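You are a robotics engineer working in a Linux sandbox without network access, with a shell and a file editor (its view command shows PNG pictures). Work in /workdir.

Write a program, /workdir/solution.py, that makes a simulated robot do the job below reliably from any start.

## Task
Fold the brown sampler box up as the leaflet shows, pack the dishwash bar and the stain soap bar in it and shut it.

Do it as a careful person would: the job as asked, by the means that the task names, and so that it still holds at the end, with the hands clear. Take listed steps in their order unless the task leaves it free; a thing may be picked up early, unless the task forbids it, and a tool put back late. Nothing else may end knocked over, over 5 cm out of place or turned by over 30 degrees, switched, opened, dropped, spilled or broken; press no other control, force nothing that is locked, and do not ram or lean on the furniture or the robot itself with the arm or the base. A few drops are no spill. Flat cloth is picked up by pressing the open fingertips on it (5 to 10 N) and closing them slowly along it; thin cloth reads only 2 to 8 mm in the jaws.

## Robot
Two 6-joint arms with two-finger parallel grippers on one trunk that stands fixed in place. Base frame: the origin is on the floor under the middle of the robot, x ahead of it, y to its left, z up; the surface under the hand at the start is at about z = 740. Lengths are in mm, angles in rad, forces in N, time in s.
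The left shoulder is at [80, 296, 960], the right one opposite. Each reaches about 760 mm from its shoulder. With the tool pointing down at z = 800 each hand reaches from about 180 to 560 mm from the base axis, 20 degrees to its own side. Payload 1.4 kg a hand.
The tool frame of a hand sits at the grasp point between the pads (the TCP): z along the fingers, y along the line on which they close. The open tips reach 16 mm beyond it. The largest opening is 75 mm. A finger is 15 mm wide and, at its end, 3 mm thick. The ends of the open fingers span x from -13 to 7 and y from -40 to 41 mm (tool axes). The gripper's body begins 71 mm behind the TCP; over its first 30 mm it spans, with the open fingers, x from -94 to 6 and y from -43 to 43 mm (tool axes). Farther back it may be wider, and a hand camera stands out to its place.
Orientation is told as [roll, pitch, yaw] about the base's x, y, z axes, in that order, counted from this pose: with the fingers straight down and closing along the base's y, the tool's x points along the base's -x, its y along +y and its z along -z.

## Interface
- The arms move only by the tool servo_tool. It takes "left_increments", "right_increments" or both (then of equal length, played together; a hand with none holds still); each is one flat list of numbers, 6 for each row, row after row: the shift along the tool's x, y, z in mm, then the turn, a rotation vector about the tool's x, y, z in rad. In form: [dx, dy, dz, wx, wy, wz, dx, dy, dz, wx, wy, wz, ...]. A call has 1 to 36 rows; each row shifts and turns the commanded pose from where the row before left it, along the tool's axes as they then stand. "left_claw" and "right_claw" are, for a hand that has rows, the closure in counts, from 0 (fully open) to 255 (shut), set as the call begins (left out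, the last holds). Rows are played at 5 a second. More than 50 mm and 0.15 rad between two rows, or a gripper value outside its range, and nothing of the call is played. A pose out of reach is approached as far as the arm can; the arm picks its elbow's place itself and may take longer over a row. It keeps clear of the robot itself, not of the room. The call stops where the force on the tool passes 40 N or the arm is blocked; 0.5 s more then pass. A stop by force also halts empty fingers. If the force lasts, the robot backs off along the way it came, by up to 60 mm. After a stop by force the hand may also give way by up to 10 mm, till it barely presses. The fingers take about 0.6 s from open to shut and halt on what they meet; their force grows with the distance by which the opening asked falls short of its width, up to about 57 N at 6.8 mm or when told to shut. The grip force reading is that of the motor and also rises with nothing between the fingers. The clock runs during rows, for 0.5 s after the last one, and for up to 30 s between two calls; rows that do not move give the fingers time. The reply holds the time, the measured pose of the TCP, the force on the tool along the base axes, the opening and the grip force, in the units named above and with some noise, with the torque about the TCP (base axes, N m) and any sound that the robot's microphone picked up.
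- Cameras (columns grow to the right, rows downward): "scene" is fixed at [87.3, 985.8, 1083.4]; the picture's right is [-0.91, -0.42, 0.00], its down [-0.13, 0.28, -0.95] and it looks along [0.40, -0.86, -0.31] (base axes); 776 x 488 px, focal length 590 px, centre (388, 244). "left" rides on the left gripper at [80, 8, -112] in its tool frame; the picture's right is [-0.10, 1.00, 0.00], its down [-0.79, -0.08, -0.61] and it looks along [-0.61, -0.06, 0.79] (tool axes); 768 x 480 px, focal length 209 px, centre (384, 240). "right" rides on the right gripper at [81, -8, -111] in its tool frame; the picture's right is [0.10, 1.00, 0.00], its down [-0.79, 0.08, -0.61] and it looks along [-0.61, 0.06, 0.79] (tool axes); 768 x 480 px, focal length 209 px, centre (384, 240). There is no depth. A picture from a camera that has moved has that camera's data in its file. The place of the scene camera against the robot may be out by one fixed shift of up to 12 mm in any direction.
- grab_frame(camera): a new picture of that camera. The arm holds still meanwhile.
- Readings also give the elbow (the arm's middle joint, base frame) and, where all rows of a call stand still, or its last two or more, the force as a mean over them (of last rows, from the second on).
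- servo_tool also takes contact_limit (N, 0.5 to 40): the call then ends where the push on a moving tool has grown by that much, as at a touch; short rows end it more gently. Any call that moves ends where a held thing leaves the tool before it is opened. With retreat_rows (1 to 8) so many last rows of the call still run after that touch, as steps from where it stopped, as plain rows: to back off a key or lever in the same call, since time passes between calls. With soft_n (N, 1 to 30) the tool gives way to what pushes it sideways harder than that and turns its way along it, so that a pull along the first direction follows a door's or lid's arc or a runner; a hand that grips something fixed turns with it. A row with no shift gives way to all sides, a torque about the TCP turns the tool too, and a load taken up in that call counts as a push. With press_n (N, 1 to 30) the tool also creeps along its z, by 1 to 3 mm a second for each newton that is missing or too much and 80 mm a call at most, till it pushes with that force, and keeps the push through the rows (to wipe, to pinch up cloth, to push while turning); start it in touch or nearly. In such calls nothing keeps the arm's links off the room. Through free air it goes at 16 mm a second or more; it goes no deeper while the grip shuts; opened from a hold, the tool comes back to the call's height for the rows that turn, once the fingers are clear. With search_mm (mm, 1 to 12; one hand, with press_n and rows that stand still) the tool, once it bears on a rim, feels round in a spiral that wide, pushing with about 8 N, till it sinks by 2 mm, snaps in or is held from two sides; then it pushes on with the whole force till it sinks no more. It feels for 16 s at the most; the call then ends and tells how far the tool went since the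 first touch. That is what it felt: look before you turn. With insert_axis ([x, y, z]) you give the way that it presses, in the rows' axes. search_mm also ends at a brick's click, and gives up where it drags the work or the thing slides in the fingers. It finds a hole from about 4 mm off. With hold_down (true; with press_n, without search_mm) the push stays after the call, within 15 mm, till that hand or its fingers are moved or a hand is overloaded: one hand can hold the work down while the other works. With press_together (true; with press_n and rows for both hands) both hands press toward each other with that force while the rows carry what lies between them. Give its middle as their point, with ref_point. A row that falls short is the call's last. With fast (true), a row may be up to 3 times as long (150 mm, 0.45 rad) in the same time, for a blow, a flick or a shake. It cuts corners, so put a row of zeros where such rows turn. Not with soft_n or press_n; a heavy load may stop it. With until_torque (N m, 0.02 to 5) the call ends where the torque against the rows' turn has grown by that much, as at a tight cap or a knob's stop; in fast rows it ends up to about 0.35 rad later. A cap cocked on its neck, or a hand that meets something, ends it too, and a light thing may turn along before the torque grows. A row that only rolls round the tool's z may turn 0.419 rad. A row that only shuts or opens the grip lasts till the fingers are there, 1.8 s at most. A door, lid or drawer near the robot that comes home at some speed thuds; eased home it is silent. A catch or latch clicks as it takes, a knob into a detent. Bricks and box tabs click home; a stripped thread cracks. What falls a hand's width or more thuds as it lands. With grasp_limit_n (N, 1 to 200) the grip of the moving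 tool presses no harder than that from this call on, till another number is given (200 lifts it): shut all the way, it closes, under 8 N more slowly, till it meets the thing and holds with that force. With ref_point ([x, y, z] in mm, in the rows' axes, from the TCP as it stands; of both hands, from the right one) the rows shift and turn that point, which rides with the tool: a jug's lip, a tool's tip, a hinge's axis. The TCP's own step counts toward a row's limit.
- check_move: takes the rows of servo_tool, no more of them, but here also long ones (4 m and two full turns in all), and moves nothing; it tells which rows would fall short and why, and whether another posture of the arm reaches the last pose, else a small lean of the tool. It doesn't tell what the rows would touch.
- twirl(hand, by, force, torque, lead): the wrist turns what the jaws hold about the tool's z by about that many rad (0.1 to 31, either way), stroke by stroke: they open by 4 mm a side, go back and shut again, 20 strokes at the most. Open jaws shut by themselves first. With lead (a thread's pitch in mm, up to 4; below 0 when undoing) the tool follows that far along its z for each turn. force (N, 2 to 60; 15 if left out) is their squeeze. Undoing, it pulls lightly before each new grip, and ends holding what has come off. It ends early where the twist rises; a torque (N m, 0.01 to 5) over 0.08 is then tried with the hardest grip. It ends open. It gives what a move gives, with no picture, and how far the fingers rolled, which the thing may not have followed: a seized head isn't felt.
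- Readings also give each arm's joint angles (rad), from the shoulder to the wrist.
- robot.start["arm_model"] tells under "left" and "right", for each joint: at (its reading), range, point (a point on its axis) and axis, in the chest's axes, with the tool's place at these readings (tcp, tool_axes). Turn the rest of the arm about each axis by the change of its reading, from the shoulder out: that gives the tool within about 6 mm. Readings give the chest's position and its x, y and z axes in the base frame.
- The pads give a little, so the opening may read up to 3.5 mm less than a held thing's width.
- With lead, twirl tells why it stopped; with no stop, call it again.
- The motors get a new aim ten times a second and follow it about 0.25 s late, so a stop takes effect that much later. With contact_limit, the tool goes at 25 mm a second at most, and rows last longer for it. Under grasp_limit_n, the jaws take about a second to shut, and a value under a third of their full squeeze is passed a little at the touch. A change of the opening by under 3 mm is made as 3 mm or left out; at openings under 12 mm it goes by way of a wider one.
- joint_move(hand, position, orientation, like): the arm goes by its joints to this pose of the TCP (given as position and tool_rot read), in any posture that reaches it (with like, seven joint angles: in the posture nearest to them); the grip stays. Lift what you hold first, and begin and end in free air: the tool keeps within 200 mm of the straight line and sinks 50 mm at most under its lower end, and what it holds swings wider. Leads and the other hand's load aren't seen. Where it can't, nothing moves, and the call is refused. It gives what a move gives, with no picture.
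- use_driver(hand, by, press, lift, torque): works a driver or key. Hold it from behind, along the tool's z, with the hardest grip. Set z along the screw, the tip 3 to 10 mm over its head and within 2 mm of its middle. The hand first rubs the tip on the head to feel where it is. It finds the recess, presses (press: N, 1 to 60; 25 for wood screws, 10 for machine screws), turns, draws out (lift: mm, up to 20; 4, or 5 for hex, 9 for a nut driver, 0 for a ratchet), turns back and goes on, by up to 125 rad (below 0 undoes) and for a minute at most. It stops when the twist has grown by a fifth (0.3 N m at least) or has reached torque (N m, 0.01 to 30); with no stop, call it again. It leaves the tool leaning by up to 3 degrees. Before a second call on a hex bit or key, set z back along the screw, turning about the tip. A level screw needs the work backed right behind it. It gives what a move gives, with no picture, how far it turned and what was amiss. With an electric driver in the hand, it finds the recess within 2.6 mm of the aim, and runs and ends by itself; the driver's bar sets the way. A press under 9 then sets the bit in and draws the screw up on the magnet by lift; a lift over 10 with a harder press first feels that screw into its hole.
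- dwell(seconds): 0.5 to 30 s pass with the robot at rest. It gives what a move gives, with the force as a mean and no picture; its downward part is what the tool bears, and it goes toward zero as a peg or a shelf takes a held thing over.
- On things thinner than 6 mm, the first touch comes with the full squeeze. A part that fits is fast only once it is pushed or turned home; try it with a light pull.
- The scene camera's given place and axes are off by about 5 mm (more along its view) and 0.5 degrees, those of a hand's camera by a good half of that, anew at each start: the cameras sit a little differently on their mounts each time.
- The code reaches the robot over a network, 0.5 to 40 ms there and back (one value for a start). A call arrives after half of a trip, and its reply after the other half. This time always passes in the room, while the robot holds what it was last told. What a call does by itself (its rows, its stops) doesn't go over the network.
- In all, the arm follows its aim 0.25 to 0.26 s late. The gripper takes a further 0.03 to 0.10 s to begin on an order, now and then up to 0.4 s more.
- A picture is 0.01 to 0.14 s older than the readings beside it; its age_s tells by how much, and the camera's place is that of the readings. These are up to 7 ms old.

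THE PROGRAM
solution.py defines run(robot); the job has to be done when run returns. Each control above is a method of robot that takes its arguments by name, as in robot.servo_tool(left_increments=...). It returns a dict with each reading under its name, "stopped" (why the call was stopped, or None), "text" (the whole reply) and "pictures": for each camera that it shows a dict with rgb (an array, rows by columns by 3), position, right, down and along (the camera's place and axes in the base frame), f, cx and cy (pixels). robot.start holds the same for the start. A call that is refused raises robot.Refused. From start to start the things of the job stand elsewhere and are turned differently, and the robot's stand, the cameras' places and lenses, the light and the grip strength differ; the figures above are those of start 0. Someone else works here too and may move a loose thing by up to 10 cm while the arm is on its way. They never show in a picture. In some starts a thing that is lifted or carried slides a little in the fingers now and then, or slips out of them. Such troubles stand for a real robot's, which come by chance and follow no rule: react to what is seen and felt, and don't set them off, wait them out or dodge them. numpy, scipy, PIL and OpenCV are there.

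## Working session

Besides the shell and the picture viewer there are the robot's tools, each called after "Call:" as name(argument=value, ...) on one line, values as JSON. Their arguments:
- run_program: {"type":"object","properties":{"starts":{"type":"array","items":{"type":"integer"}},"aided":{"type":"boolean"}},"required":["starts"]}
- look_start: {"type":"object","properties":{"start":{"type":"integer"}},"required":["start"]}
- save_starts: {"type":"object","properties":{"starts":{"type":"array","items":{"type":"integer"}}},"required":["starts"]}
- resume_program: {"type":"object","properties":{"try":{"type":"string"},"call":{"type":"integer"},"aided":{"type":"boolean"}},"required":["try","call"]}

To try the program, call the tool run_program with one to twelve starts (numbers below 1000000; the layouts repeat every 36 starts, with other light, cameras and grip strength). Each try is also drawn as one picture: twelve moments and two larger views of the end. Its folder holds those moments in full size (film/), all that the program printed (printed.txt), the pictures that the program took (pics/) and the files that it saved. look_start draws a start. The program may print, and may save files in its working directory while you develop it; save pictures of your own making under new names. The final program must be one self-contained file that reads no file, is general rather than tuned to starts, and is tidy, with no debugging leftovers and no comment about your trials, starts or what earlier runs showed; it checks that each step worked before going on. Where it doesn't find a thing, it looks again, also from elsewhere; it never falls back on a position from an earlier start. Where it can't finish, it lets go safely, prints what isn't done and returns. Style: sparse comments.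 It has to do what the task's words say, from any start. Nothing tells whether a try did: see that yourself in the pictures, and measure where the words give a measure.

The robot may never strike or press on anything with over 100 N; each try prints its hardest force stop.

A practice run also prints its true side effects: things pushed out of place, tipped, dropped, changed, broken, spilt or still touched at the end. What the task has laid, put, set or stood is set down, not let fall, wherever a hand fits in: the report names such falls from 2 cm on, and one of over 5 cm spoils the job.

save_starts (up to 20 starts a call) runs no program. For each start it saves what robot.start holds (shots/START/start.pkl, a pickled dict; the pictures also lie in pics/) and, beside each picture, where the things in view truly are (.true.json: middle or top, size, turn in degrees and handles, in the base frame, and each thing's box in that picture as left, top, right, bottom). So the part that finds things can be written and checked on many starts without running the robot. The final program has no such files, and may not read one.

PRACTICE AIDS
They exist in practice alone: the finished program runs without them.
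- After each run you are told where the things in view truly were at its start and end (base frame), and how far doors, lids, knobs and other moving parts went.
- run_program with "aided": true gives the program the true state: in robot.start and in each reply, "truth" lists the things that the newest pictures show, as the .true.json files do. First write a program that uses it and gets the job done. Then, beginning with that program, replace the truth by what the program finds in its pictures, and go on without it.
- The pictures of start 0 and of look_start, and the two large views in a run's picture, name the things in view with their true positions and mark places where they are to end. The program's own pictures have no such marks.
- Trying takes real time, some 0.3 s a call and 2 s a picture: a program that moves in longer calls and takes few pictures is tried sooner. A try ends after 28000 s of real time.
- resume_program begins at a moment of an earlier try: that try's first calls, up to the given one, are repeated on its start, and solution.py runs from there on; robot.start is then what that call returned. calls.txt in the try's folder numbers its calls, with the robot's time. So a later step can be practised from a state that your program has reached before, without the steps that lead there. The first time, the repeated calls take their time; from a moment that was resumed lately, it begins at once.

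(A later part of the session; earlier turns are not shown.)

```bash
cd /workdir && cat src/5_fold.py
```

```text
# ---------------------------------------------------------------- folding

LOCKED = {'front wall': (90, 1), 'wall top': (84, 1), 'inner wall': (96, 1)}
SPRUNG = {'front wall': (52, 1), 'wall top': (42, 1), 'inner wall': (71, 1)}
RAISED = {'front wall': (36, 2), 'wall top': (0, 1), 'inner wall': (33, 3)}
SHUT = {'back wall': (88, 1), 'lid': (92, 1), 'lid flap': (88, 1)}
AJAR = {'back wall': (55, 16), 'lid': (45, 18), 'lid flap': (75, 20)}
WALL_GRIP = at([0, -78.2, 15], down())


def ear_name(su, sv):
    return f"{'right' if su > 0 else 'left'} {'back' if sv > 0 else 'front'} ear"


def front_point(u, wall, top, inner, s):
    """The point that lies s along the inner wall."""
    angles, lengths = np.cumsum([wall, top, inner]), np.array([58.2, 6.7, s])
    return np.array([u, -81.5 - lengths @ cos(angles), HALF + lengths @ sin(angles)])


def behind_lid(back, lid, s):
    """The shut fingers against the lid's outside, s from its hinge."""
    angles, lengths = np.array([back, back + lid, back + lid - 90]), np.array([58, s, 4])
    tilt = np.interp(back + lid, [40, 90, 150], [43, 31, 20])
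    return eye_pose(0, 81.5 + lengths @ cos(angles), HALF + lengths @ sin(angles), tilt=-tilt)


def over_bar(x, y, yaw, z):
    along = np.array([cos(yaw), sin(yaw), 0])
    return at([x, y, TABLE + z], rot(np.cross(along, Z), 12) @ down(-along))


class Job(Bench):

    # ---- flaps in general

    def inspect(self, arm, flap):
        box = np.eye(4)
        self.expect({flap.name: (self.angle(flap.name), 35)})
        self.look(arm, flap.tool(box, -120, self.rig.clear), flap.tool(box, 25, self.rig.clear - 20))

    def free_edge(self, flap):
        """Where the flap's edge is, outside its flat hinge and over the table, and its slope."""
        T = inv(self.B) @ panels(self.state)[NAMES.index(flap.name)]
        edge, way = apply(T, flap.hinge + flap.out * flap.length), T[:3, :3] @ flap.out
        return (edge - flap.hinge) @ flap.out, edge[2], np.degrees(np.arctan2(way[2], way @ flap.out))

    def pinch(self, arm, flap):
        """One fingertip holds the card down by the crease while the other picks at its edge."""
        B, inner, angle, width = self.B, -flap.outer, self.angle(flap.name), flap.span + 6
        out, axis = B[:3, :3] @ flap.out, B[:3, :3] @ flap.axis
        above = flap.tool(B, flap.length * cos(angle) - flap.span, 0, -2.3, -width)
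        arm.travel(up(above, 11 + flap.length * sin(angle)), width, settle=2)
        arm.move(up(above, 1), step=6)
        arm.here()
        arm.move(arm.goal, push=-19 * Z, point=tip(inner, 30), n=2)
        arm.stay(width=0, grip=13, hold=4)
        arm.here()
        start, finger = arm.goal, tip(inner, arm.width)
        pivot = apply(start, tip(inner, arm.width + 6))

        def rolled(deg):
            return about(pivot, rot(axis, deg)) @ start

        roll = next((deg for deg in range(flap.roll, 26, -4) if arm.fits(rolled(deg + 4))), 26)
        arm.move(rolled(8), push=-19 * Z - 2 * out, point=finger, n=2)
        arc = [rolled(deg) for deg in np.linspace(14, roll, roll // 7)]
        arm.move(arc, push=-19 * Z - 4 * out, point=finger, turn=.14)
        arm.move(up(rolled(roll - 12), 4), push=-Z)
        arm.move(up(rolled(roll - 16), 10), width, n=2)
        arm.move(up(above, 55))

    def scoop_lean(self, arm, flap):
        x = self.free_edge(flap)[0] + 10
        return next((deg for deg in (20, 16, 12) if arm.fits(flap.tool(self.B, x, 8, -deg - 3, 60))), 8)

    def scoop(self, arm, flap, lean):
        """Get the outer finger under the raised edge and shut the jaws while rising."""
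        B = self.B
        x, z, slope = self.free_edge(flap)
        low = max(2.5, z - 30)
        width = min(75, (z - low) / (tan(lean) + tan(slope)) / cos(lean) + 24)
        under = x - (z - low) * tan(lean) - 2
        radius = max(20, flap.length - (z - low) / cos(lean) - 4)
        arm.approach(flap.tool(B, x + 7, low + 6, -lean, width), z - low + 4, width)
        highest = low + 6
        for along in (x + 5, under):
            arm.move(flap.tool(B, along, low, -lean, width), n=2)
            while arm.load > 16 and low < highest:
                low += 2
                arm.move(flap.tool(B, along, low, -lean, width))
        if arm.load < 12:
            arm.settle()
        bitten = flap.tool(B, under, low + 2, -lean, width / 2)
        arm.move(bitten, 0, grip=14, n=2, hold=3)
        way = between(bitten, flap.held(B, radius, 90 - lean), 0, n=20)
        arm.move([way[k] for k in (1, 3, 5, 8, 11, 15, 19)], 0, grip=22, n=1)
        arm.stay(width=0, hold=1)

    def clamp(self, arm, flap):
        x, z, slope = self.free_edge(flap)
        T = flap.tool(self.B, x - 20 * cos(slope), z - 20 * sin(slope), np.clip(slope - 90, -12, 12))
        arm.approach(T, 30, 40)
        arm.stay(width=0, hold=2)
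        arm.move(flap.held(self.B, flap.length - 20, np.clip(slope, 78, 102)), n=3)

    def take(self, arm, flap):
        """Get the flap between the jaws, nearly upright. After a miss, it is raised more first."""
        for _ in range(6):
            slope, lean = self.free_edge(flap)[2], self.scoop_lean(arm, flap)
            ready = self.angle(flap.name) > max(14, 32 - lean) + 4 * self.misses[flap.name]
            try:
                if not ready:
                    self.pinch(arm, flap)
                elif slope < 60:
                    self.scoop(arm, flap, lean)
                else:
                    self.clamp(arm, flap)
                if ready and 1 < arm.width < 4.8:
                    return True
            except HeldUp:
                arm.rise(55, 75)
            if ready:
                self.expect({flap.name: (self.angle(flap.name) + 10, 25)})
                arm.rise(60, min(75, arm.width + 40))
                self.misses[flap.name] = min(3, self.misses[flap.name] + 1)
                return False
            self.inspect(arm, flap)
        return False

    def check_hold(self, arm, most=4.8):
        if not 1 < arm.width < most:
            raise Failed('the box is not in the jaws')

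    def feel_hinge(self, arm, flap):
        """Stand the held flap upright; it then tells where its hinge is. Gives the grip's radius."""
        reach = apply(inv(self.B) @ arm.goal, tip()) - flap.hinge - HALF * Z
        arm.move(flap.held(self.B, np.hypot(reach @ flap.out, reach[2]), 90))
        arm.settle()
        arm.here()
        reach = apply(inv(self.B) @ arm.goal, tip()) - flap.hinge - HALF * Z
        self.expect(B=self.B @ pose(reach * [1, 1, 0]))
        return reach[2]

    def bend(self, arm, flap, radius, angle, seconds=0):
        """Bend the held flap to the angle, keep it there, and come back upright."""
        arc = [flap.held(self.B, radius, a) for a in np.linspace(90, angle, int(abs(angle - 90) / 7) + 2)]
        arm.move(arc[1:])
        arm.settle()
        self.rig.dwell(seconds)
        arm.move(arc[-2::-1])
        self.check_hold(arm)

    def carry(self, arms, *way):
        """Take the box along by what the arms hold, just clear of the table."""
        frames = [self.B]
        for B in [up(B, 3) for B in (self.B, *way)] + [way[-1]]:
            frames += between(frames[-1], B, 18, .1)
        self.rig.play({arm: arm.plan([B @ inv(self.B) @ arm.goal for B in frames[1:]], n=1) for arm in arms})
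        self.expect(B=way[-1])

    # ---- leaflet step 2

    def fold_sides(self):
        self.park(self.right)
        first = self.near_side()
        second = SIDES[-first.out[0]]
        self.fold_side(first, self.site(second, 8))
        self.fold_side(second, (self.front(360), 80, 0))

    def fold_side(self, flap, then):
        """Crease a side till it stands by itself, turning the box to face the hands on the way."""
        arm, far = self.left, 147
        reverse = Flap(flap.name, flap.hinge[:2], flap.length, -V)
        work = self.front(360, 80), 130, 15
        if flap is SIDES[-1]:
            work = np.interp(self.edge, [215, 315], [340, 420]), 125, np.interp(self.edge, [215, 315], [38, 56])
        for _ in range(9):
            self.inspect(arm, min(flap, reverse, key=lambda grip: arm.twist(grip.tool(self.B, 25, 0))))
            rest = self.angle(flap.name)
            if 83 < rest < 90 and abs(wrap(self.state[2])) < 30:
                return
            if rest < 40 or not any(arm.easy(grip.tool(self.B, 45, 0)) for grip in (flap, reverse)):
                self.bring(flap)
            costs = [self.route(work, grip.held(np.eye(4), 40, 90))[0]
                     + 999 * (not arm.easy(grip.tool(self.B, 45, 0))) for grip in (flap, reverse)]
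            grip = flap if costs[0] < costs[1] + 15 else reverse
            if not self.take(arm, grip):
                continue
            radius = self.feel_hinge(arm, grip)
            _, way, share = self.route(work, inv(self.B) @ arm.goal)
            self.carry([arm], *way)
            if grip is flap and share == 1:
                if rest > 88:
                    self.bend(arm, flap, radius, 73 - .7 * (rest - 87), 3)
                else:
                    far = min(155, far + 1.5 * (87 - rest) * (rest > 70))
                    self.bend(arm, flap, radius, far, 10)
                self.expect({flap.name: (86, 8)})
                self.carry([arm], *self.route(then, inv(self.B) @ arm.goal)[1])
            self.expect({ear_name(flap.out[0], sv): (-8, 12) for sv in (-1, 1)})
            arm.rise(55, 40)
        raise Failed(f'the {flap.name} does not stand')

    # ---- leaflet step 3

    def fold_ears(self):
        """One hand holds the side while the other folds its ear; then they change over."""
        for su, x in ((1, self.front(360, 55)), (-1, self.front(375, 100))):
            if min(self.angle(ear_name(su, sv)) for sv in (-1, 1)) > 80:
                continue
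            self.park(self.left)
            self.look(self.right, eye_pose(0, -170, 120, -V), eye_pose(su * 60, -130, 100, -V))
            if su > 0 and self.angle('inner wall') < 8:
                self.touch(self.right, apply(self.B, [0, -150, 0]))
            self.hold_side(self.right, su, -1)
            self.carry([self.right], frame(x, 70, 0))
            self.right.settle()
            self.right.bear(6)
            self.fold_ear(self.left, su, 1)
            self.hold_side(self.left, su, 1)
            self.left.bear(6)
            self.leave_side(self.right, su)
            self.fold_ear(self.right, su, -1)
            self.leave_side(self.left, su)

    def hold_side(self, arm, su, sv):
        lean = max(0, 45 * cos(self.angle(SIDES[su].name)))
        arm.approach(self.B @ eye_pose(su * (86.5 + lean), sv * 35, 38, sv * V, -40 * sv), 35, 48)
        arm.stay(width=0, hold=3)
        self.check_hold(arm)
        self.expect({SIDES[su].name: (90, 3)}, self.B @ pose(U * su * lean))

    def leave_side(self, arm, su):
        arm.here()
        T, inward = up(arm.goal, 3), -su * self.B[:3, 0]
        arm.move(arm.goal, n=2)
        arm.move([shift(T, inward * 13), shift(T, inward * 19)], 30, n=2)
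        arm.move([shift(T, inward * 8), shift(T, inward * 8 + 65 * Z)])
        self.expect({SIDES[su].name: (88, 3)})

    def fold_ear(self, arm, su, sv):
        name, width = ear_name(su, sv), 56
        R = rot(U, -38 * sv) @ down(sv * V)
        outer, hinge = np.sign(R[0, 1] * su), np.array([su * 87.5, sv * 78.2, 0])
        corners = np.array([(x, y, -back) for back, xs, thick in ((0, (7, -8), 3), (30, (7, -32), 11.5))
                            for x in xs for y in (0, thick)])

        def beside(finger, angle, z, clearance=-1, radius=47):
            """This finger against the ear's outer face."""
            along, face = (sv * V * cos(a) - su * U * sin(a) for a in (angle, angle - 90))
            shape = corners * [1, finger, 1] @ R.T
            depth = shape @ face
            touch = np.average(shape, 0, np.exp((depth.min() - depth) / 3))
            point = hinge + along * (radius - touch @ along) + face * (HALF + clearance - depth.min())
            return self.B @ at(point + Z * z, R, tip(finger, width))

        def sweep(finger, start, end):
            arm.move([beside(finger, a, z) for a, z in np.linspace((start, 14), (end, 30), 7)], n=1)

        for _ in range(5):
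            self.look(arm, eye_pose(su * 10, sv * 170, 120, sv * V), eye_pose(su * 60, sv * 135, 100, sv * V))
            angle = self.angle(name)
            if angle > 84:
                return
            if angle < 38:
                self.expect({name: (45, 20)})
                arm.approach(beside(outer, angle, 14, 12, 30), 55, width)
                sweep(outer, angle + 15, 103)
                arm.move([beside(outer, 75, 30), beside(outer, 50, 30, 6), beside(outer, 50, 80, 6)], n=2)
            else:
                self.expect({name: (85, 17)})
                arm.approach(beside(-outer, angle, 14, 10), 55, width)
                sweep(-outer, angle + 10, 140)
                arm.move(self.B @ at(hinge + [-su * 2.5, -sv * 36, 30], R), 0, n=2, hold=3)
                back = [(140, 30, 0), (115, 30, 0), (90, 30, 8), (90, 80, 8)]
                arm.move([beside(-outer, *numbers) for numbers in back], width, n=2)
        raise Failed(f'the {name} does not stay in')

    # ---- leaflet steps 4 and 5

    def look_at_front(self, *cases):
        z = self.rig.clear
        self.look(self.right, eye_pose(-20, -240, z), eye_pose(-70, -135, z), cases=cases or ({},))

    def fold_front(self):
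        self.park(self.left)
        for _ in range(7):
            self.look_at_front(*(LOCKED, SPRUNG, RAISED) * int(self.angle('front wall') > 45))
            wall = self.angle('front wall')
            if wall > 80:
                return self.seat_top()
            if wall < 18:
                if not self.take(self.right, INNER):
                    continue
                self.expect({'inner wall': (70, 10)})
                self.carry([self.right], frame(self.front(370, 70), 50, 0))
                self.right.settle()
            self.look(self.left, eye_pose(-20, 200, self.rig.clear), eye_pose(-35, 70, self.rig.clear))
            self.left.press(self.B @ eye_pose(-35, 13, 3, tilt=-26), 14, 0)
            if wall < 18:
                self.raise_front()
                self.look_at_front()
            if self.angle('front wall') >= 18:
                self.roll_front()
            self.left.here()
            self.left.move([shift(self.left.goal, d) for d in ([0, 0, 0], [0, 15, 75], [0, 120, 110])])
        raise Failed('the front wall does not lock')

    def raise_front(self):
        arm, B = self.right, self.B
        self.check_hold(arm)
        grip = apply(inv(B) @ arm.true(), tip())
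        radius = np.linalg.norm((grip - INNER.hinge - HALF * Z)[1:])

        def holding(wall, inner):
            return B @ eye_pose(*front_point(grip[0], wall, 0, inner, radius), tilt=90 - wall - inner)

        self.expect({'front wall': (32, 14), 'inner wall': (42, 14)})
        arm.move([holding(*angles) for angles in np.linspace((8, 70), (80, 15), 8)], hold=3)
        arm.move([holding(*angles) for angles in ((68, 22), (56, 30), (44, 36))])
        arm.rise(50, 30)

    def roll_front(self):
        """The far finger rolls the inner wall over while the near one backs the front wall; then
        the gripper's body presses on the top till the tabs go home."""
        arm, B, u = self.right, self.B, -52
        wall, bent = self.angle('front wall'), self.angle('wall top') + self.angle('inner wall')
        upright = min(bent + 12, 86)

        def rolling(wall, top, inner, tilt=42, width=54, clearance=0):
            face = -np.array([0, sin(wall + top + inner), cos(wall + top + inner)])
            point = front_point(u, wall, top, inner, 38) + face * (HALF + clearance)
            return B @ at(point, rot(U, tilt) @ down(), tip(1, width + 2))

        def astride(v, z, pitch, tilt=0):
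            return B @ at([u, v, z], rot(U, tilt) @ rot(V, pitch) @ down(), tip() - 8 * U)

        arm.travel(rolling(wall, 0, bent, clearance=18), 54)
        self.expect({**LOCKED, **{ear_name(su, -1): (90, 3) for su in (-1, 1)}})
        arm.move([rolling(a, 0, b) for a, b in np.linspace((wall, min(bent, 100)), (91, upright), 6)])
        arm.move([rolling(91, 0, b) for b in np.linspace(upright, 90, 5)[1:]])
        arm.settle()
        for top, inner, tilt in ((5, 108, 34), (12, 122, 24), (25, 130, 14)):
            width = (front_point(u, 90, top, inner, 38)[1] - HALF * cos(top + inner) + 83) / cos(tilt) - 1
            arm.move(rolling(90.5, top, inner, tilt, width), width, n=3, off=arm.off)
        arm.move(astride(-74, 13, 8, 3), 20, n=4)
        arm.settle()
        for _ in range(3):
            arm.move(astride(-78.5, 12, 8), 0, n=3, hold=4)
            arm.move(astride(-78.5, 12, 13), 0, grip=8, push=-5 * Z, n=3, hold=1)
            if arm.squeeze < 16:
                break
        clicks = self.rig.clicks
        for pitch in (16, 19, 22, 25):
            if self.rig.clicks < clicks + 2:
                arm.move(astride(-78.5, 12, pitch), push=-10 * Z, n=2)
        arm.stay(width=14, n=2)
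        arm.rise(70, 30)

    def seat_top(self):
        """Press the tabs fully home, so that the front wall's top lies flat."""
        with suppress(HeldUp):
            self.right.press(self.B @ at([0, -78, 61], down(-V)), 18, 0)
            for newtons in (23, 26, 28, 30):
                if self.right.load < 30:
                    self.right.bear(newtons)
        self.right.rise(50)

    # ---- leaflet steps 6 and 7

    def fold_lid(self):
        """The right hand holds the box by its front wall while the left one works on the lid."""
        self.park(self.left)
        self.look_at_front(LOCKED, SPRUNG)
        if self.angle('front wall') < 80:
            self.fold_front()
        self.right.approach(self.B @ WALL_GRIP, 55, 36)
        self.right.stay(width=0, grip=20, hold=4)
        self.check_hold(self.right, 13)
        if max(self.angle(flap.name) for flap in WINGS.values()) < 10:
            for su in (-1, 1):
                self.expect({ear_name(su, 1): (89, 9)})
                self.fold_ear(self.left, su, 1)
            self.raise_back()
        self.fold_wing(WINGS[1], (345, 40, 4), (345, 40, 4))
        self.fold_wing(WINGS[-1], (398, 35, -18), (self.front(375, 78), 35, 3))
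        self.fold_lid_flap()
        self.raise_back()
        self.right.rise(80, 36)
        self.fold_front()

    def place_box(self, x, y, yaw):
        self.carry([self.right], frame(x, y, yaw))
        self.right.move(self.right.goal, push=-5 * Z, n=1)
        self.check_hold(self.right, 13)

    def raise_back(self):
        """Tip the box so that a finger gets under the lid, and push the back wall upright."""
        x = self.front(360, 96)
        self.place_box(x, np.interp(x, [360, 410], [35, 0]), 0)
        arm, B, grip = self.left, self.B, self.right.goal
        end = 153 + max(0, 50 * cos(self.angle('lid flap')))
        self.expect({'back wall': (26, 12)})
        arm.travel(B @ behind_lid(5, 0, end + 20), 0, settle=0)
        self.right.move(B @ about(np.array([0, -83, -2]), rot(U, 20)) @ inv(B) @ grip)
        arm.move([B @ behind_lid(back, 0, end - 28) for back in (10, 22)])
        self.right.move(grip, push=-5 * Z)
        arm.move([B @ behind_lid(back, 0, end - 28) for back in np.linspace(28, 95, 9)], hold=3)
        arm.move([B @ behind_lid(back, 0, end - 28) for back in np.linspace(85, 12, 7)])
        arm.move([B @ behind_lid(12, 0, end + 25), up(B @ behind_lid(12, 0, end + 25), 70)])
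        self.look(arm, eye_pose(-40, 290, self.rig.clear), eye_pose(-40, 150, self.rig.clear))
        if self.angle('back wall') < 10:
            raise Failed('the back wall was not creased')

    def lay_lid(self):
        """Press the lid back on the table, which backs the work on its flaps."""
        if self.angle('back wall') > 6:
            hinge, spot = np.array([0, 81.5, HALF]), np.array([0, 215, 4.0])
            arc = [self.B @ eye_pose(*apply(about(hinge, rot(U, back)), spot), V)
                   for back in np.linspace(self.angle('back wall') + 10, 0, 6)]
            self.left.travel(arc[0], 30, settle=0)
            self.expect({'back wall': (5, 10)})
            self.left.move(arc[1:], hold=10)
            self.left.move(arc[-2::-1])

    def fold_wing(self, flap, place, work):
        arm = self.left
        self.lay_lid()
        for _ in range(8):
            self.place_box(*place)
            self.expect({'back wall': (self.angle('back wall'), 8)})
            self.inspect(arm, flap)
            rest = self.angle(flap.name)
            if 85 < rest < 98:
                return
            if not self.take(arm, flap):
                continue
            if work != place:
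                self.carry([arm, self.right], frame(*work))
            radius = self.feel_hinge(arm, flap)
            if rest > 90:
                self.bend(arm, flap, radius, 81, 3)
                arm.rise(55, 40)
            else:
                arm.move([flap.held(self.B, radius, a) for a in np.linspace(97, 130, 6)])
                self.flatten(arm, flap, 170 if rest < 75 else 174)
            self.expect({flap.name: (95, 10), 'back wall': (2, 5)})
        raise Failed(f'the {flap.name} does not stand')

    def flatten(self, arm, flap, last):
        """The inner finger stands on the lid while the outer one rolls the wing down on it."""
        B = self.B
        push = -8 * Z - 3 * B[:3, :3] @ flap.out

        def spanning(angle, lift=0):
            x, z = 63 + 38 * cos(angle) + HALF * sin(angle), 38 * sin(angle) - HALF * cos(angle) - HALF
            width = np.hypot(x, z)
            return flap.tool(B, -63, 3 + lift, np.degrees(np.arctan2(z, x)), -width), width

        arm.move(*spanning(130, 4), n=3)
        arm.settle()
        for angle, finger, rows in ((145, -1, 2), (158, -1, 2), (last, 1, 4)):
            T, width = spanning(angle)
            arm.move(T, width, push=push, point=tip(finger * flap.outer, width), n=rows)
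        self.rig.dwell(6)
        for angle in (145, 110, 80):
            T, width = spanning(angle)
            arm.move(T, width, push=-3 * Z, point=tip(-flap.outer, width), n=2)
        arm.move(up(arm.goal, 80))

    def fold_lid_flap(self):
        arm, flap = self.left, LID_FLAP
        self.lay_lid()
        for _ in range(7):
            self.place_box(375, 35, 0)
            self.inspect(arm, flap)
            rest = self.angle(flap.name)
            if rest > 72:
                return
            if self.take(arm, flap):
                self.bend(arm, flap, self.feel_hinge(arm, flap), 144 if rest > 60 else 137, 8)
                arm.rise(55, 40)
                self.expect({flap.name: (80, 10), 'back wall': (2, 5)})
        raise Failed('the lid flap does not stand')

    # ---- packing and leaflet step 8

    def look_inside(self):
        """Forget the packed bars that are not seen in their places; gives the view from above."""
        view = self.look(self.right, *[eye_pose(0, v, self.rig.clear, -V) for v in (-170, -10)])[-1]
        top = np.array([[(u, v, 21) for u in range(-18, 19, 4)] for v in range(-30, 31, 4)])
        self.packed = {name: u for name, u in self.packed.items()
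                       if view.lookup(view.card, apply(self.B, top + u * U)).mean() < .4}
        return view

    def pack(self):
        self.park(self.left)
        for _ in range(8):
            view = self.look_inside()
            names = [name for name in BARS if name not in self.packed]
            if not names:
                return
            inside = (abs(apply(inv(self.B), GRID)[..., :2]) < 75).all(2)
            strays = {name: find_bar([view], name, inside) for name in names}
            name = max(names, key=lambda name: strays[name] is not None)
            place = self.tidy_bars(names, -120)[0] if strays[name] is None else strays[name]
            u = -34 if 34 in self.packed.values() else 34
            if self.pack_bar(place, u):
                self.packed[name] = u
        raise Failed('the bars could not be packed')

    def pack_bar(self, place, u):
        """Carry a bar low over the table, lift it over the front wall and set it down. If it meets
        something on the way, it is put back."""
        arm, local = self.right, apply(inv(self.B), [*place[:2], TABLE])
        in_box, in_front = abs(local).max() < 75, local[1] < -150
        heading = np.degrees(np.arctan2(*(place[:2] - arm.points[0, :2])[::-1]))
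        place = np.r_[place[:2], heading + wrap(2 * (place[2] - heading)) / 2]
        slot, gate = (np.r_[apply(self.B, [u, v, 0])[:2], self.state[2] + 90] for v in (0, -150))
        arm.travel(over_bar(*place, 28), 62 if in_box else 75)
        arm.move(over_bar(*place, 3 + 3 * in_box), off=arm.off)
        arm.stay(width=0, grip=30, hold=4)
        if in_front:
            legs = [np.linspace((*place, 36), (*gate, 36), 5), [(*gate, 82), (*slot, 82), (*slot, 17)]]
        else:
            z = 14 if in_box else self.rig.clear
            legs = [np.linspace((*place, z), (*slot, z), 5), [(*slot, 17)]]
        try:
            for leg in [[(*place, 14)]] + legs:
                if 46 < arm.width < 57:
                    arm.move([over_bar(*numbers) for numbers in leg], turn=.14)
            packed = 46 < arm.width < 57
            if packed:
                arm.settle()
                arm.move(over_bar(*slot, 5), step=6)
        except HeldUp:
            packed = False
            arm.travel(over_bar(*place, 15))
            arm.move(over_bar(*place, 3 + 3 * in_box), step=6)
        arm.move(arm.goal, 59, n=3)
        arm.move(up(arm.goal, 100))
        return packed

    def shut(self):
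        """The right hand backs the box, then tucks the flap in while the left one brings the lid down."""
        left, right = self.left, self.right
        for _ in range(4):
            self.look_at_front(*(SHUT, AJAR) * int(self.angle('lid') > 60))
            back, lid, B = self.angle('back wall'), self.angle('lid'), self.B
            if back + lid > 175:
                return

            def stop(v, z):
                return B @ at([0, v, z], rot(U, 35) @ down(), tip(1, 6))

            right.approach(stop(-95, 40), 35, 0)
            right.move(stop(-85, 40), off=right.off)
            left.travel(B @ behind_lid(max(3, back - 15), lid, 200), 0, settle=0)
            way = [(max(4, back - 12), lid, 145)] + list(np.linspace((max(12, back), lid, 130), (91, lid, 130), 9))
            way += list(np.linspace((91, lid, 130), (91, 60, 115), 7)[1:])
            self.expect(SHUT)
            left.move([B @ behind_lid(*numbers) for numbers in way])
            right.move([stop(-115, 45), stop(-115, 90), stop(-105, 90)])
            right.settle()
            left.move(B @ behind_lid(91, 66, 110))
            left.settle()
            right.move(stop(-62, 88), off=right.off, step=10)
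            right.settle()
            self.rig.play({left: left.plan(B @ behind_lid(91, 75, 110), n=4, off=left.off),
                           right: right.plan(stop(-66, 74), n=4, off=right.off)})
            right.move([stop(-100, 80), stop(-130, 140)])
            for lid in (82, 86, 90):
                left.move(B @ behind_lid(90, lid, 110), push=-6 * Z, hold=1)
            left.rise(90)
            self.park(left)
            self.rig.dwell(4)
        raise Failed('the lid does not stay shut')

    def let_go(self):
        for arm in (self.left, self.right):
            with suppress(Failed):
                arm.rise(100, min(75, arm.width + 25))
        for arm in (self.left, self.right):
            with suppress(Failed):
                self.park(arm)

    def attempt(self, step):
        """Every step skips what is already done, so after a mishap it can be begun again."""
        for tries_left in range(5, -1, -1):
            try:
                return step()
            except Failed:
                if not tries_left:
                    raise
                self.let_go()

    def steps(self):
        return [(self.prepare, 'finding the blank'), (self.tidy_bars, 'finding the bars'),
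                (self.fold_sides, 'the sides'), (self.fold_ears, 'the ears'),
                (self.fold_front, 'the front wall'), (self.fold_lid, 'the back wall, wings and flap'),
                (self.pack, 'packing the bars'), (self.shut, 'shutting the lid')]


def run(robot):
    job = Job(robot)
    steps = job.steps()
    try:
        while steps:
            job.attempt(steps[0][0])
            steps.pop(0)
        print('The box is folded, packed and shut.')
    except (Failed, robot.Refused) as trouble:
        print(f'Stopped, as {trouble}. Not done: ' + ', '.join(name for _, name in steps) + '.')
    job.let_go()
```

```bash
cd /workdir && cat src/4_job.py && cat dev/m1.py dev/tail.py dev/probe.py dev/make.sh
```

```text
# ---------------------------------------------------------------- the job

# fingertip x, y and height, roll, and tilts about x and y
FIRST_VIEWS = [(330, 320, 210, 0, 0, 0), (370, 240, 170, 45, -15, -15), (340, 80, 190, 0, 0, 0),
               (380, 160, 150, -45, 15, -20)]
LEFT_VIEWS = [(370, 240, 90, -90, 35, -35), (370, 240, 90, -90, -35, -35), (450, 330, 90, -90, -35, 0),
              (290, 60, 90, 0, 0, 25), (370, 240, 90, 45, -35, 25), (370, 60, 90, 45, 35, -35),
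              (370, 240, 90, 90, 35, -35)]
RIGHT_VIEWS = [(330, -20, 170, 0, 0, 0), (290, -200, 90, -45, 35, 25), (370, 40, 170, -90, 35, 25),
               (370, 40, 90, 0, 35, -35), (370, -110, 90, 45, 35, -35), (450, 40, 170, 90, 0, -35),
               (290, -20, 90, 90, 35, 25)]
MIDDLE = np.array([0, 68, 0])
EAR_TIPS = [(u, v, 0) for u in (-88, 88) for v in (-138, 138)]
STEADY = np.r_[30, 30, 10, np.full(14, 3.0)]


def view_pose(x, y, z, roll=0, about_x=0, about_y=0):
    return at([x, y, TABLE + z], rot(U, about_x) @ rot(V, about_y) @ rot(Z, roll) @ down())


def eye_pose(u, v, z, camera_side=-U, tilt=0):
    return at([u, v, z], rot(U, tilt) @ down(camera_side))


class Flap:
    """A panel that is taken by its free edge, at this point of its hinge."""

    def __init__(self, name, hinge, length, camera_side, span=69, roll=48):
        self.name, self.hinge, self.length = name, np.array([*hinge, 0.0]), length
        self.span, self.roll = span, roll
        self.out = PANELS[name][2]
        self.axis, self.upright = np.cross(self.out, Z), down(camera_side)
        self.outer = np.sign(self.upright[:, 1] @ self.out)

    def tool(self, B, x, z, roll=0, width=0):
        """A fingertip x outside the hinge and z over the table: the outer, or with a negative
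        width the inner one."""
        point = tip(self.outer, width)
        return B @ at(self.hinge + self.out * x + Z * z, rot(self.axis, roll) @ self.upright, point)

    def held(self, B, radius, angle):
        return self.tool(B, radius * cos(angle), HALF + radius * sin(angle), angle - 90)


SIDES = {-1: Flap('left side', (-86.5, 10), 58.5, V), 1: Flap('right side', (86.5, 10), 58.5, V)}
WINGS = {-1: Flap('left wing', (-82, 232), 51.3, V), 1: Flap('right wing', (82, 232), 51.3, V)}
INNER = Flap('inner wall', (-35, -146.4), 58.5, -U, span=60, roll=36)
LID_FLAP = Flap('lid flap', (-38, 292.6), 50, -U)


class Bench:
    """What is known of the box and the table, and the means to look and to shift things."""

    def __init__(self, robot):
        self.rig = Rig(robot)
        self.left, self.right = self.rig.left, self.rig.right
        self.state = np.r_[430, 150, np.zeros(15)]
        self.prior, self.spread = self.state.copy(), STEADY.copy()
        self.sightings, self.places = [], np.zeros((0, 3))
        self.first_views, self.edge, self.room = [], 0, None
        self.misses, self.packed = Counter(), {}

    @property
    def B(self):
        return frame(*self.state[:3])

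    def angle(self, name):
        return self.state[2 + NAMES.index(name)]

    def believe(self, state):
        self.state, self.prior[:3] = state, state[:3]
        top = max(apply(T, poly)[:, 2].max() for T, poly in zip(panels(state), OUTLINE))
        self.rig.clear = max(110, top - TABLE + 40)

    def expect(self, angles=(), B=None):
        """The box was touched: set what is likely now, as {hinge: (angle, spread)}."""
        state = self.state.copy()
        if B is not None:
            state[:3] = *B[:2, 3], np.degrees(np.arctan2(B[1, 0], B[0, 0]))
        for name, (angle, spread) in dict(angles).items():
            k = 2 + NAMES.index(name)
            state[k], self.prior[k], self.spread[k] = angle, angle, spread
        self.believe(state)

    def snap(self, arm, T):
        for _ in range(12):
            if not arm.reaches(T, .8):
                T = shift(T, 15 * unit((arm.points[0] - T[:3, 3]) * [1, 1, 0]))
            elif not arm.fits(T):
                T = shift(T, 15 * U)
        arm.travel(T, 75, settle=0)
        return View(arm, self.rig.picture(arm))

    def fit(self, views, reach, case):
        self.expect(case)
        for view in views:
            view.camera = view.expected()
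        state = locate(views, self.prior, np.arange(-reach, reach + 1, 20) / 6, reach)
        prior = np.r_[state[:3], self.prior[3:]]
        for radii in ((8, 6, 4), (5, 3, 2.5, 2.5)):
            state = scan(views, state, prior, self.spread)
            state, _ = refine(views, state, prior, self.spread, radii)
        return min(agreement(view, state) for view in views), state, case

    def look(self, arm, *poses, cases=({},)):
        """Update the box from pictures at poses given in its frame. Of several cases, each a set
        of expected angles, the one that fits best is taken."""
        views = [self.snap(arm, self.B @ T) for T in poses]
        for attempt in range(3):
            if attempt:
                self.spread[3:] = np.maximum(self.spread[3:], 12 * (attempt - 1))
                views = [self.snap(arm, T) for T in self.overview(arm, attempt - 1)]
            fits = [self.fit(views, 240 if attempt else 60, case) for case in cases]
            quality, state, case = max(fits, key=lambda fit: fit[0])
            if quality > .86:
                break
        if quality < .75:
            raise Failed('the box could not be made out')
        self.expect(case)
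        self.prior, self.spread = np.where(self.spread > 4, state, self.prior), STEADY.copy()
        self.believe(state)
        return views

    def overview(self, arm, attempt=0):
        x, z = np.clip(self.state[0] - 20, 300, 380), self.rig.clear + 50
        if arm is self.left:
            y = np.clip(self.state[1], 0, 200)
            return [view_pose(x, y + 230, z), view_pose(x, y + 100, z, 0, 0, -15 * attempt)]
        y = np.clip(self.state[1], -50, 70)
        return [view_pose(x, y - 200, z), view_pose(x, y - 100, z, 0, 0, -15 * attempt)]

    def look_over(self, arm):
        self.look(arm, *[inv(self.B) @ T for T in self.overview(arm)])

    def park(self, arm):
        arm.travel(view_pose(300, 360 if arm is self.left else -260, self.rig.clear + 30), settle=0)

    def study(self, arm, poses):
        """Pictures of the flat blank from many sides show how the arm's readings are off."""
        epoch = len(self.places) - 1
        for numbers in poses:
            view, best = self.snap(arm, view_pose(*numbers)), (70, None)
            if epoch == 0:
                self.first_views.append(view)
            known = any(sighting[3] == epoch for sighting in self.sightings)
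            for turn in (0, 180)[:2 - known]:
                view.camera = view.expected()
                turns = np.arange(-12, 13, 4) if known else np.arange(-90, 90, 6)
                state = locate([view], self.state, turn + turns, 150 if known else 500)
                found = sight_flat(view, state)
                if view.inliers > best[0]:
                    best = view.inliers, found, state
            if best[1]:
                if not known:
                    self.places[-1] = best[2][:3]
                self.sightings.append((arm, view.q, view.mount, epoch, *best[1]))
                misfit = calibrate([self.left, self.right], self.sightings, self.places)
                if misfit > 60 and self.misses['blank'] < 2:
                    self.misses['blank'] += 1
                    calibrate([self.left, self.right], self.sightings[-1:], self.places)
                    raise Failed('the blank has moved')
                self.believe(np.r_[self.places[-1], np.zeros(14)])

    def chart(self):
        """Find the table's front edge, and how much room there is at each spot."""
        for view in self.first_views:
            view.camera = view.expected()
        table = np.max([view.lookup(view.table, GRID) for view in self.first_views], 0) > .5
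        blank = np.zeros(table.shape, 'u1')
        for poly in OUTLINE:
            cells = (apply(frame(*self.places[0]), poly) - GRID[0, 0])[:, 1::-1] / CELL
            cv2.fillConvexPoly(blank, np.round(cells).astype('i4'), 1)
        blank = cv2.dilate(blank, np.ones((7, 7))) > 0
        span = slice(60, 280)
        share = table[:, span].sum(1) / (~blank[:, span]).sum(1)
        self.edge = GRID[np.argmax(share > .6), 0, 0]
        free = table | blank | (GRID[..., 0] < self.edge + 12)
        free = cv2.morphologyEx(free.astype('u1'), cv2.MORPH_CLOSE, np.ones((4, 4)))
        free[np.linalg.norm(GRID[..., :2], axis=2) < 110] = 0
        self.room = cv2.distanceTransform(free, cv2.DIST_L2, 3) * CELL

    def crowding(self, B):
        """Grows as the blank at this place nears other things, the table's edge or the robot."""
        points = apply(B, EDGE_POINT[EDGE_CUT][::2])
        cells = np.round((points[:, :2] - GRID[0, 0, :2]) / CELL).astype(int)
        room = self.room[tuple(np.clip(cells, 0, np.array(self.room.shape) - 1).T)]
        lacks = [self.edge + 50 - apply(B, MIDDLE)[0], 175 - apply(B, EAR_TIPS)[:, 0].min()]
        return np.mean(np.maximum(0, 28 - room) ** 2) + (np.maximum(0, lacks) ** 2).sum()

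    def front(self, x, margin=60):
        """This x, or as much farther as keeps the box safely on the table."""
        return max(x, self.edge + margin)

    def site(self, flap, yaw):
        """Where the box, turned so, best lies for the left hand to take this side."""
        R = rot(Z, yaw)
        finger, middle = R @ (flap.hinge + flap.out * (flap.length + 7)), R @ MIDDLE
        if finger[0] > 0:
            xs = [self.front(345, 56 - middle[0])]
        else:
            xs = [self.front(x, 20) - finger[0] for x in (280, 265, 250)]

        def cost(place):
            reach = np.linalg.norm(place[:2] + finger[:2] - self.left.points[0, :2])
            return self.crowding(frame(*place)) + place[1] / 20 - place[0] / 3 + max(0, reach - 450) / 2

        return min((np.array([x, y - middle[1], yaw]) for x in xs for y in range(200, 340, 20)), key=cost)

    def purchase(self, way):
        """Where the fingertips best press on the box, and how much of the way they can go."""
        spots = [(u, v) for u in (-35, 0, 35) for v in (-25, 25)]
        if abs(self.state[3:]).max() < 12:
            spots += [(u, v) for u in (-35, 0, 35) for v in (-130, -80, 68, 140, 230)]
            spots += [(-100, 0), (100, 0)]
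        options = []
        for u, v in spots:
            T = at(apply(self.B, [u, v, 3]), down())
            fine = [self.left.easy(P) and P[0, 3] > self.edge + 20
                    for P in (shift(T, way * k / 10) for k in range(11))]
            options.append(((fine + [False]).index(False) - 1, -np.hypot(u, v - MIDDLE[1]), T))
        steps, _, T = max(options, key=lambda option: option[:2])
        return T, steps / 10

    def bring(self, flap):
        """Drag the box towards its site under the fingertips, which hardly turns it."""
        for _ in range(5):
            start = self.state[:3]
            way = self.site(flap, start[2]) - start
            T, share = self.purchase(way)
            if share <= 0 or -25 < way[0] < 8 and abs(way[1]) < 30:
                return
            way = way * share + 6 * unit(way)
            self.left.press(T, 10, 60)
            self.left.move(shift(T, way), push=-10 * Z, step=14)
            self.left.move(self.left.goal, off=self.left.lag(), n=2)
            self.left.rise(60)
            self.expect(B=shift(self.B, way))
            self.look_over(self.left)
            if np.linalg.norm((self.state[:3] - start)[:2]) < 4:
                return

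    def route(self, target, grip):
        """Box frames that lead to the target and keep the blank off other things, as far as the
        left hand can follow with this grip; and the share of the way that they cover. A half turn
        is made with the flat lid, not the raised ears, towards the robot."""
        a, b = (np.r_[apply(frame(*p), MIDDLE)[:2], p[2]] for p in (self.state[:3], target))
        whole, options = np.r_[b[:2] - a[:2], wrap(b[2] - a[2] + 60) - 60], []
        shares = np.linspace(0, 1, int(np.linalg.norm(whole * [1, 1, 4]) / 25) + 3)
        for bulge in [np.r_[x, y, 0] for x in range(-120, 41, 20) for y in (-50, 0, 50, 100)]:
            way = [frame(*(a + whole * k + bulge * sin(180 * k))) @ pose(-MIDDLE) for k in shares]
            n = ([self.left.easy(B @ grip) for B in way[1:]] + [False]).index(False)
            cost = np.mean([self.crowding(B) for B in way]) + np.linalg.norm(bulge) / 40
            cost += abs(whole[2]) * (1 - shares[n]) + 20 * (shares[n] < 1)
            options.append((cost, way[:n + 1], shares[n]))
        return min(options, key=lambda option: option[0])

    def touch(self, arm, point):
        """Press on the card to learn the fingertips' true height."""
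        arm.press(at(point + 3 * Z, down()), 12, 40)
        arm.sag += TABLE + 2.5 - apply(arm.true(), tip())[2]
        arm.rise(40)

    def near_side(self):
        return SIDES[-1 if abs(wrap(self.state[2])) < 90 else 1]

    def prepare(self):
        self.park(self.right)
        self.sightings, self.first_views, self.places = [], [], self.state[None, :3].copy()
        self.study(self.left, FIRST_VIEWS)
        if len(self.sightings) < 3:
            self.study(self.left, LEFT_VIEWS)
        if len(self.sightings) < 2:
            raise Failed('the blank was not found')
        self.chart()
        self.bring(self.near_side())
        self.places = np.vstack([self.places, self.state[:3]])
        self.study(self.left, LEFT_VIEWS)
        self.touch(self.left, self.B[:3, 3] - 40 * U)
        self.park(self.left)
        self.study(self.right, RIGHT_VIEWS)
        if sum(arm is self.right for arm, *_ in self.sightings) < 3:
            raise Failed('the right hand could not see the blank')
        self.park(self.right)
        self.study(self.left, FIRST_VIEWS[:1:-1])
        self.chart()

    def seek_bar(self, name):
        """Look for a bar on the table, then again from right above it."""
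        allowed = (abs(GRID[..., 0] - self.edge - 230) < 230) & (abs(GRID[..., 1] + 130) < 340)
        for numbers in ((400, -260, 190, 0, 0, -15), (330, -120, 190), (330, -350, 190)):
            place = find_bar([self.snap(self.right, view_pose(*numbers))], name, allowed)
            if place is not None:
                x = min(place[0] + 10, 440)
                T = view_pose(x, min(place[1], -60), 110, 0, 0, -max(0, place[0] - x) / 7)
                near = np.linalg.norm(GRID[..., :2] - place[:2], axis=2) < 150
                place = find_bar([self.snap(self.right, T)], name, allowed & near)
            if place is not None:
                return place
        raise Failed(f'the {name} was not found')

    def tidy_bars(self, names=BARS, limit=-185):
        """Drag the bars to the right of y = limit and to where they can be gripped. Gives their places."""
        shoulder = self.right.points[0, :2]
        spots = GRID[::3, ::3, :2].reshape(-1, 2)
        spots = spots[(spots[:, 0] > self.front(280)) & (abs(spots[:, 1] + 330) < 70)
                      & (np.linalg.norm(spots - shoulder, axis=1) < 415)]
        for _ in range(6):
            places = [self.seek_bar(name) for name in names]
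            others = places[::-1] if len(places) > 1 else [np.zeros(3)]
            for place, other in zip(places, others):
                start = place[:2]
                if (apply(frame(*place), BAR)[:, 1].max() > limit or np.linalg.norm(start - shoulder) > 440
                        or start[0] < 260 or np.linalg.norm(start - other[:2]) < 92):
                    ways = start + (spots - start) * np.linspace(.3, 1, 8)[:, None, None]
                    crowding = np.maximum(0, 120 - np.linalg.norm(ways - other[:2], axis=2).min(0))
                    self.drag_bar(start, spots[np.argmin(np.linalg.norm(spots - start, axis=1) + 10 * crowding)])
                    break
            else:
                break
        return places

    def drag_bar(self, start, end):
        d = start - self.right.points[0, :2]
        out = np.r_[unit(d), 0]
        R = rot(np.cross(out, Z), np.interp(np.linalg.norm(d), [400, 600], [0, 45])) @ down(-out)
        self.right.press(at([*start, TABLE + 18], R), 8, 20)
        self.right.move(at([*end, TABLE + 18], R), push=-8 * Z, step=14)
        self.right.move(self.right.goal, off=self.right.lag(), n=2)
        self.right.rise(50)
ROLLS = []
@hook(Job, 'roll_front')
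def _(old, job):
    ROLLS.append(1); old(job)

@hook(Arm, 'move')
def _(old, arm, goals, *a, **k):
    if len(ROLLS) == 1 and 'roll_front' in where().split('>')[-1] + where() and k.get('push') is not None and k['push'][2] == -10: return
    old(arm, goals, *a, **k)
    if k.get('grip') == 8: print('  eased', arm.squeeze)

def run(robot): dev_run(robot, chain_)


# ================================================================ development harness
import resource, pickle, sys, time, traceback, types
np.set_printoptions(precision=1, suppress=True, linewidth=250)
LONG = {n: n for n in NAMES}
LONG.update({'right wing': 'right lid wing', 'left wing': 'left lid wing'})
SHORT = 'RS LS RB LB RF LF FW TOP IN BK LID RW LW FL'.split()


TRACE = []


class Proxy:
    def __init__(s, robot):
        s.r, s.start, s.calls, s.truth, s.t, s.npic = robot, robot.start, 0, {}, 0, 0
        s.note(robot.start)

    def note(s, r):
        t = r.get('truth') or []
        s.truth.update({k['name'].replace('brown sampler box', '').strip(): k for k in (t['things'] if isinstance(t, dict) else t)})
        s.t = r.get('time_s', s.t)
        if 'held thing' in (r.get('stopped') or ''): print('  slip', where())
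        elif r.get('stopped'):
            print('  STOP', s.calls, r['stopped'][11:90].replace('the force on the tool passed its limit', 'F'), where())
            print('  F l stop', r['stopped'], 'before', s.prev, 'after', [np.round(r[h + '_force']) for h in ('left', 'right')], np.round(r['left_joint angles'], 2).tolist(), np.round(r['right_joint angles'], 2).tolist())
        elif 'short by' in r.get('text', ''): print('  SHORT', s.calls, where(), [l[:4] for l in r['text'].split('\n') if 'short by' in l], r['text'][r['text'].index('short by') - 22:][:45])
        for h in ('left', 'right'):
            if h + '_force' in r and np.linalg.norm(r[h + '_force']) > 29: print('  F', h[0], np.round(r[h + '_force']), where())
        if 'left_force' in r: s.prev = [np.round(r[h + '_force']) for h in ('left', 'right')]
        if TRACE and where().split(':')[0].split('>')[-1] in TRACE: print('   ', s.calls, where(), *[(np.round(r[h + '_force']), r[h + '_gripper_width']) for h in TRACE[-1]])
        if 'heard' in r.get('text', ''): print('  ', r['text'][r['text'].index('heard'):].split('\n')[0], where())
        return r

    def servo_tool(s, **k): s.calls += 1; return s.note(s.r.servo_tool(**k))
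    def dwell(s, **k): s.calls += 1; return s.note(s.r.dwell(**k))
    def grab_frame(s, **k): s.calls += 1; s.npic += 1; return s.note(s.r.grab_frame(**k))

    def state(s):
        if '' not in s.truth: return None
        b = s.truth['']
        return np.r_[b['centre'][:2], b['yaw'], [s.truth.get(LONG[n], {}).get('now', 0) for n in NAMES[1:]]]


def where():
    fs = [f for f in traceback.extract_stack() if f.filename.endswith(('solution.py', 'prog.py')) and f.name not in ('where', 'note', 'servo_tool', 'play', 'move', 'run', 'inner', 'main', 'look_', 'stay', 'dev_run', 'attempt', '<lambda>', 'look', 'snap', '_', 'inspect', 'look_over', 'look_at_front', 'settle', 'travel', 'step_', '<listcomp>', 'approach')]
    return '>'.join(f.name for f in fs[-2:]) + f':{fs[-1].lineno}' if fs else ''


def gauge(job):
    return getattr(job, 'G', np.eye(4))


def true_state(job):
    s = job.rig.robot.state()
    if s is None: return None
    B = gauge(job) @ frame(*s[:3])
    return np.r_[B[:2, 3], np.degrees(np.arctan2(B[1, 0], B[0, 0])), s[3:]]


def slim(v):
    return dict(arm=v.arm.name, camera=v.expected(), q=v.q, errors=v.arm.errors.copy(), call=v.call)


def hook(cls, name):
    def deco(f):
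        old = getattr(cls, name)
        def inner(*a, **k): return f(old, *a, **k)
        setattr(cls, name, inner)
    return deco


LOG = []
USE_TRUTH = False


@hook(View, '__init__')
def _(old, self, arm, picture):
    old(self, arm, picture); self.call = arm.rig.robot.calls


View.__getstate__ = lambda s: {k: v for k, v in s.__dict__.items() if not (isinstance(v, np.ndarray) and v.size > 1000)}
Bench.__getstate__ = lambda s: {**s.__dict__, 'first_views': []}
Rig.__getstate__ = lambda s: {**s.__dict__, 'robot': None, 'reply': {k: v for k, v in s.reply.items() if k != 'pictures'}}


@hook(Bench, 'study')
def _(old, job, arm, poses):
    n = len(job.sightings); old(job, arm, poses); s = job.rig.robot.state()
    if s is not None: job.G = job.B @ inv(frame(*s[:3]))
    print(f'study {arm.name[0]} t{job.rig.robot.t:.0f}', len(job.sightings) - n, '/', len(poses), 'chi', max([0] + [int((lambda d: d @ I @ d)(gap(frame(*job.places[e]) @ loc, a.camera(q, m)))) for a, q, m, e, loc, I in job.sightings]), job.state[:3], '' if s is None else s[:3])


@hook(Bench, 'chart')
def _(old, job):
    old(job); print('edge', job.edge, 'true', apply(inv(gauge(job)), [job.edge, 150, 740])[0].round()); cv2.imwrite('room.png', np.clip(job.room * 4, 0, 255).astype('u1'))


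@hook(Bench, 'touch')
def _(old, job, arm, *a):
    old(job, arm, *a); print('sag', arm.name[0], round(arm.sag, 1))


@hook(Bench, 'seek_bar')
def _(old, job, name):
    p = old(job, name); t = job.rig.robot.truth.get(name)
    e = t and np.r_[p[:2] - apply(gauge(job), t['centre'])[:2], wrap(2 * (p[2] - t['yaw'] - np.degrees(gauge(job)[1, 0]))) / 2]
    print('bar', name[:4], p, 'err', e, 'c', job.rig.robot.calls); return p


@hook(Bench, 'fit')
def _(old, job, views, reach, case):
    quality, state, case = old(job, views, reach, case); t = true_state(job); prior, spread = job.prior.copy(), job.spread.copy()
    LOG.append(dict(kind='fit', views=[slim(v) for v in views], truth=t, state=state.copy(), prior=prior, spread=spread, reach=reach, where=where(), quality=quality))
    txt = f'L{len(LOG) - 1} c{job.rig.robot.calls} t{job.rig.robot.t:.0f} {where().split(":")[0].split(">")[-1]} q{quality:.2f} {np.round(state[:3]).astype(int)} '
    if t is None:
        txt += ' '.join(f'{n}{a:.0f}' for n, a, sp in zip(SHORT, state[3:], spread[3:]) if sp != 3)
    else:
        e = state - t; e[2] = wrap(e[2])
        txt += f'e{e[:3]} ' + ' '.join(f'{n}{a:.0f}({d:+.0f})' for n, a, d, sp in zip(SHORT, t[3:], e[3:], spread[3:]) if sp != 3 or abs(d) > 5)
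    PENDING.append((job.rig.robot.calls, quality, txt))
    return quality, state, case


PENDING = []


def flush_fits():
    for c in sorted({p[0] for p in PENDING}):
        ps = sorted(p for p in PENDING if p[0] == c)
        print(ps[-1][2], *[f'/{p[1]:.2f}' for p in ps[-2::-1]])
    PENDING.clear()


def mark(job, tag):
    p = job.rig.robot
    print(f'MARK {tag} c{p.calls} t{p.t:.0f} pics{p.npic} real{time.time() - T0:.0f} cpu{time.process_time():.0f} mem{resource.getrusage(0).ru_maxrss // 1024}')
    pickle.dump((p.calls, p.t, p.truth, job), open(f'mark_{tag}.pkl', 'wb'))


def dev_run(robot, main, resume=None):
    global T0
    mod = types.ModuleType(__name__); mod.__dict__.update(globals()); sys.modules[__name__] = mod
    T0 = time.time(); sys.stdout = open('out.txt', 'w', buffering=1); p = Proxy(robot)
    if resume:
        START = pickle.load(open('/workdir/shots/0/start.pkl', 'rb'))
        p.calls, p.t, truth, job = pickle.load(open(f'/workdir/runs/{resume}.pkl', 'rb')); p.truth = {**truth, **p.truth}; job.rig.robot = p
        job.__dict__ = {**Job(Proxy(types.SimpleNamespace(start=START))).__dict__, **job.__dict__}; job.packed = dict(job.packed)
    else:
        job = Job(p)
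    try:
        main(job)
    except Exception:
        print(traceback.format_exc()[-500:] if not isinstance(sys.exc_info()[1], Failed) else f'GAVE UP {sys.exc_info()[1]}')
    finally:
        mark(job, 'end'); pickle.dump(LOG, open('log.pkl', 'wb'))


@hook(Bench, 'look')
def _(old, job, *a, **k):
    try:
        r = old(job, *a, **k)
    finally:
        flush_fits()
    p = job.rig.robot
    pickle.dump((p.calls, p.t, p.truth, job), open(f'mark_c{p.calls}.pkl', 'wb')); return r


@hook(Job, 'pack_bar')
def _(old, job, place, u):
    r = old(job, place, u); print('pack', place, u, r); return r


@hook(Job, 'let_go')
def _(old, job):
    e = sys.exc_info()
    if e[1]: print('FAILED', e[1], '>'.join(f'{f.name}:{f.lineno}' for f in traceback.extract_tb(e[2])[1:] if f.name not in ('inner', 'move', 'play', '_')))
    old(job)


@hook(Job, 'feel_hinge')
def _(old, job, arm, flap):
    r = old(job, arm, flap); t = true_state(job)
    print(f'  felt r{r:.0f} w{arm.width}', '' if t is None else apply(inv(frame(*t[:3])) @ job.B, flap.hinge)[:2] - flap.hinge[:2]); return r


def chain_(job, first='prepare', last='shut'):
    names = 'prepare tidy_bars fold_sides fold_ears fold_front fold_lid pack shut'.split()
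    for n in names[names.index(first):names.index(last) + 1]:
        job.attempt(getattr(job, n)); mark(job, n)
    if last == 'shut':
        job.let_go(); s = job.rig.robot.state()
        if s is not None: print('END', ' '.join(f'{n}{a:.0f}' for n, a in zip(SHORT, s[3:])))


PEEK = {}


@hook(Rig, 'play')
def _(old, rig, *a, **k):
    try:
        old(rig, *a, **k)
    finally:
        w = where()
        if PEEK and w.split(':')[0].split('>')[-1] in PEEK['in']:
            p = rig.robot; t0 = {n: id(v) for n, v in p.truth.items()}
            for cam in PEEK.get('cams', ['scene']): p.grab_frame(camera=cam)
            s = p.state()
            print('   P', p.calls, w.split('>')[-1], np.round(s[:3]), *[f"{n}{s[3 + SHORT.index(n)]:.0f}{'?' * (t0.get(LONG[NAMES[1 + SHORT.index(n)]]) == id(p.truth.get(LONG[NAMES[1 + SHORT.index(n)]])))}" for n in PEEK['show'].split()], *[(np.round(rig.reply[h + '_force']), rig.reply[h + '_gripper_width']) for h in PEEK.get('arms', [])])
def probe(job, tag=''):
    p = job.rig.robot; r = job.rig.reply
    for c in ('right',): p.grab_frame(camera=c)
    T = p.truth; s = p.state(); arm = job.right
    P = inv(gauge(job) @ frame(*s[:3])) @ arm.true()
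    e = np.degrees(rotvec(P[:3, :3] @ down().T))
    print('  P', p.calls, tag, np.round(s[:3]), 'dz', T['left side']['centre'][2] - 771, *[f'{n}{s[3 + SHORT.index(n)]:.0f}' for n in 'RF LF FW TOP IN'.split()],
          'tip', np.round(apply(P, tip())), 'rot', np.round(e), 'F', np.round(r['right_force']), 'My', r['right_torque'][1], 'w', r['right_gripper_width'], 'g', r['right_grip_force'], 'Fl', np.round(r['left_force'][2]))

def adopt(job):
    p = job.rig.robot; job.rig.reply = p.start
    for c in ('left', 'right'): p.grab_frame(camera=c)
    job.believe(true_state(job))
    for arm in (job.left, job.right):
        arm.here(); arm.command = arm.reading(); arm.off = np.zeros(6)
cd /workdir; cat src/[0-9]_*.py > dev/prog.py
if [ -n "$1" ]; then cat dev/prog.py dev/tail.py dev/$1.py > solution.py; python3 -c "import ast;ast.parse(open('solution.py').read())"; fi
```

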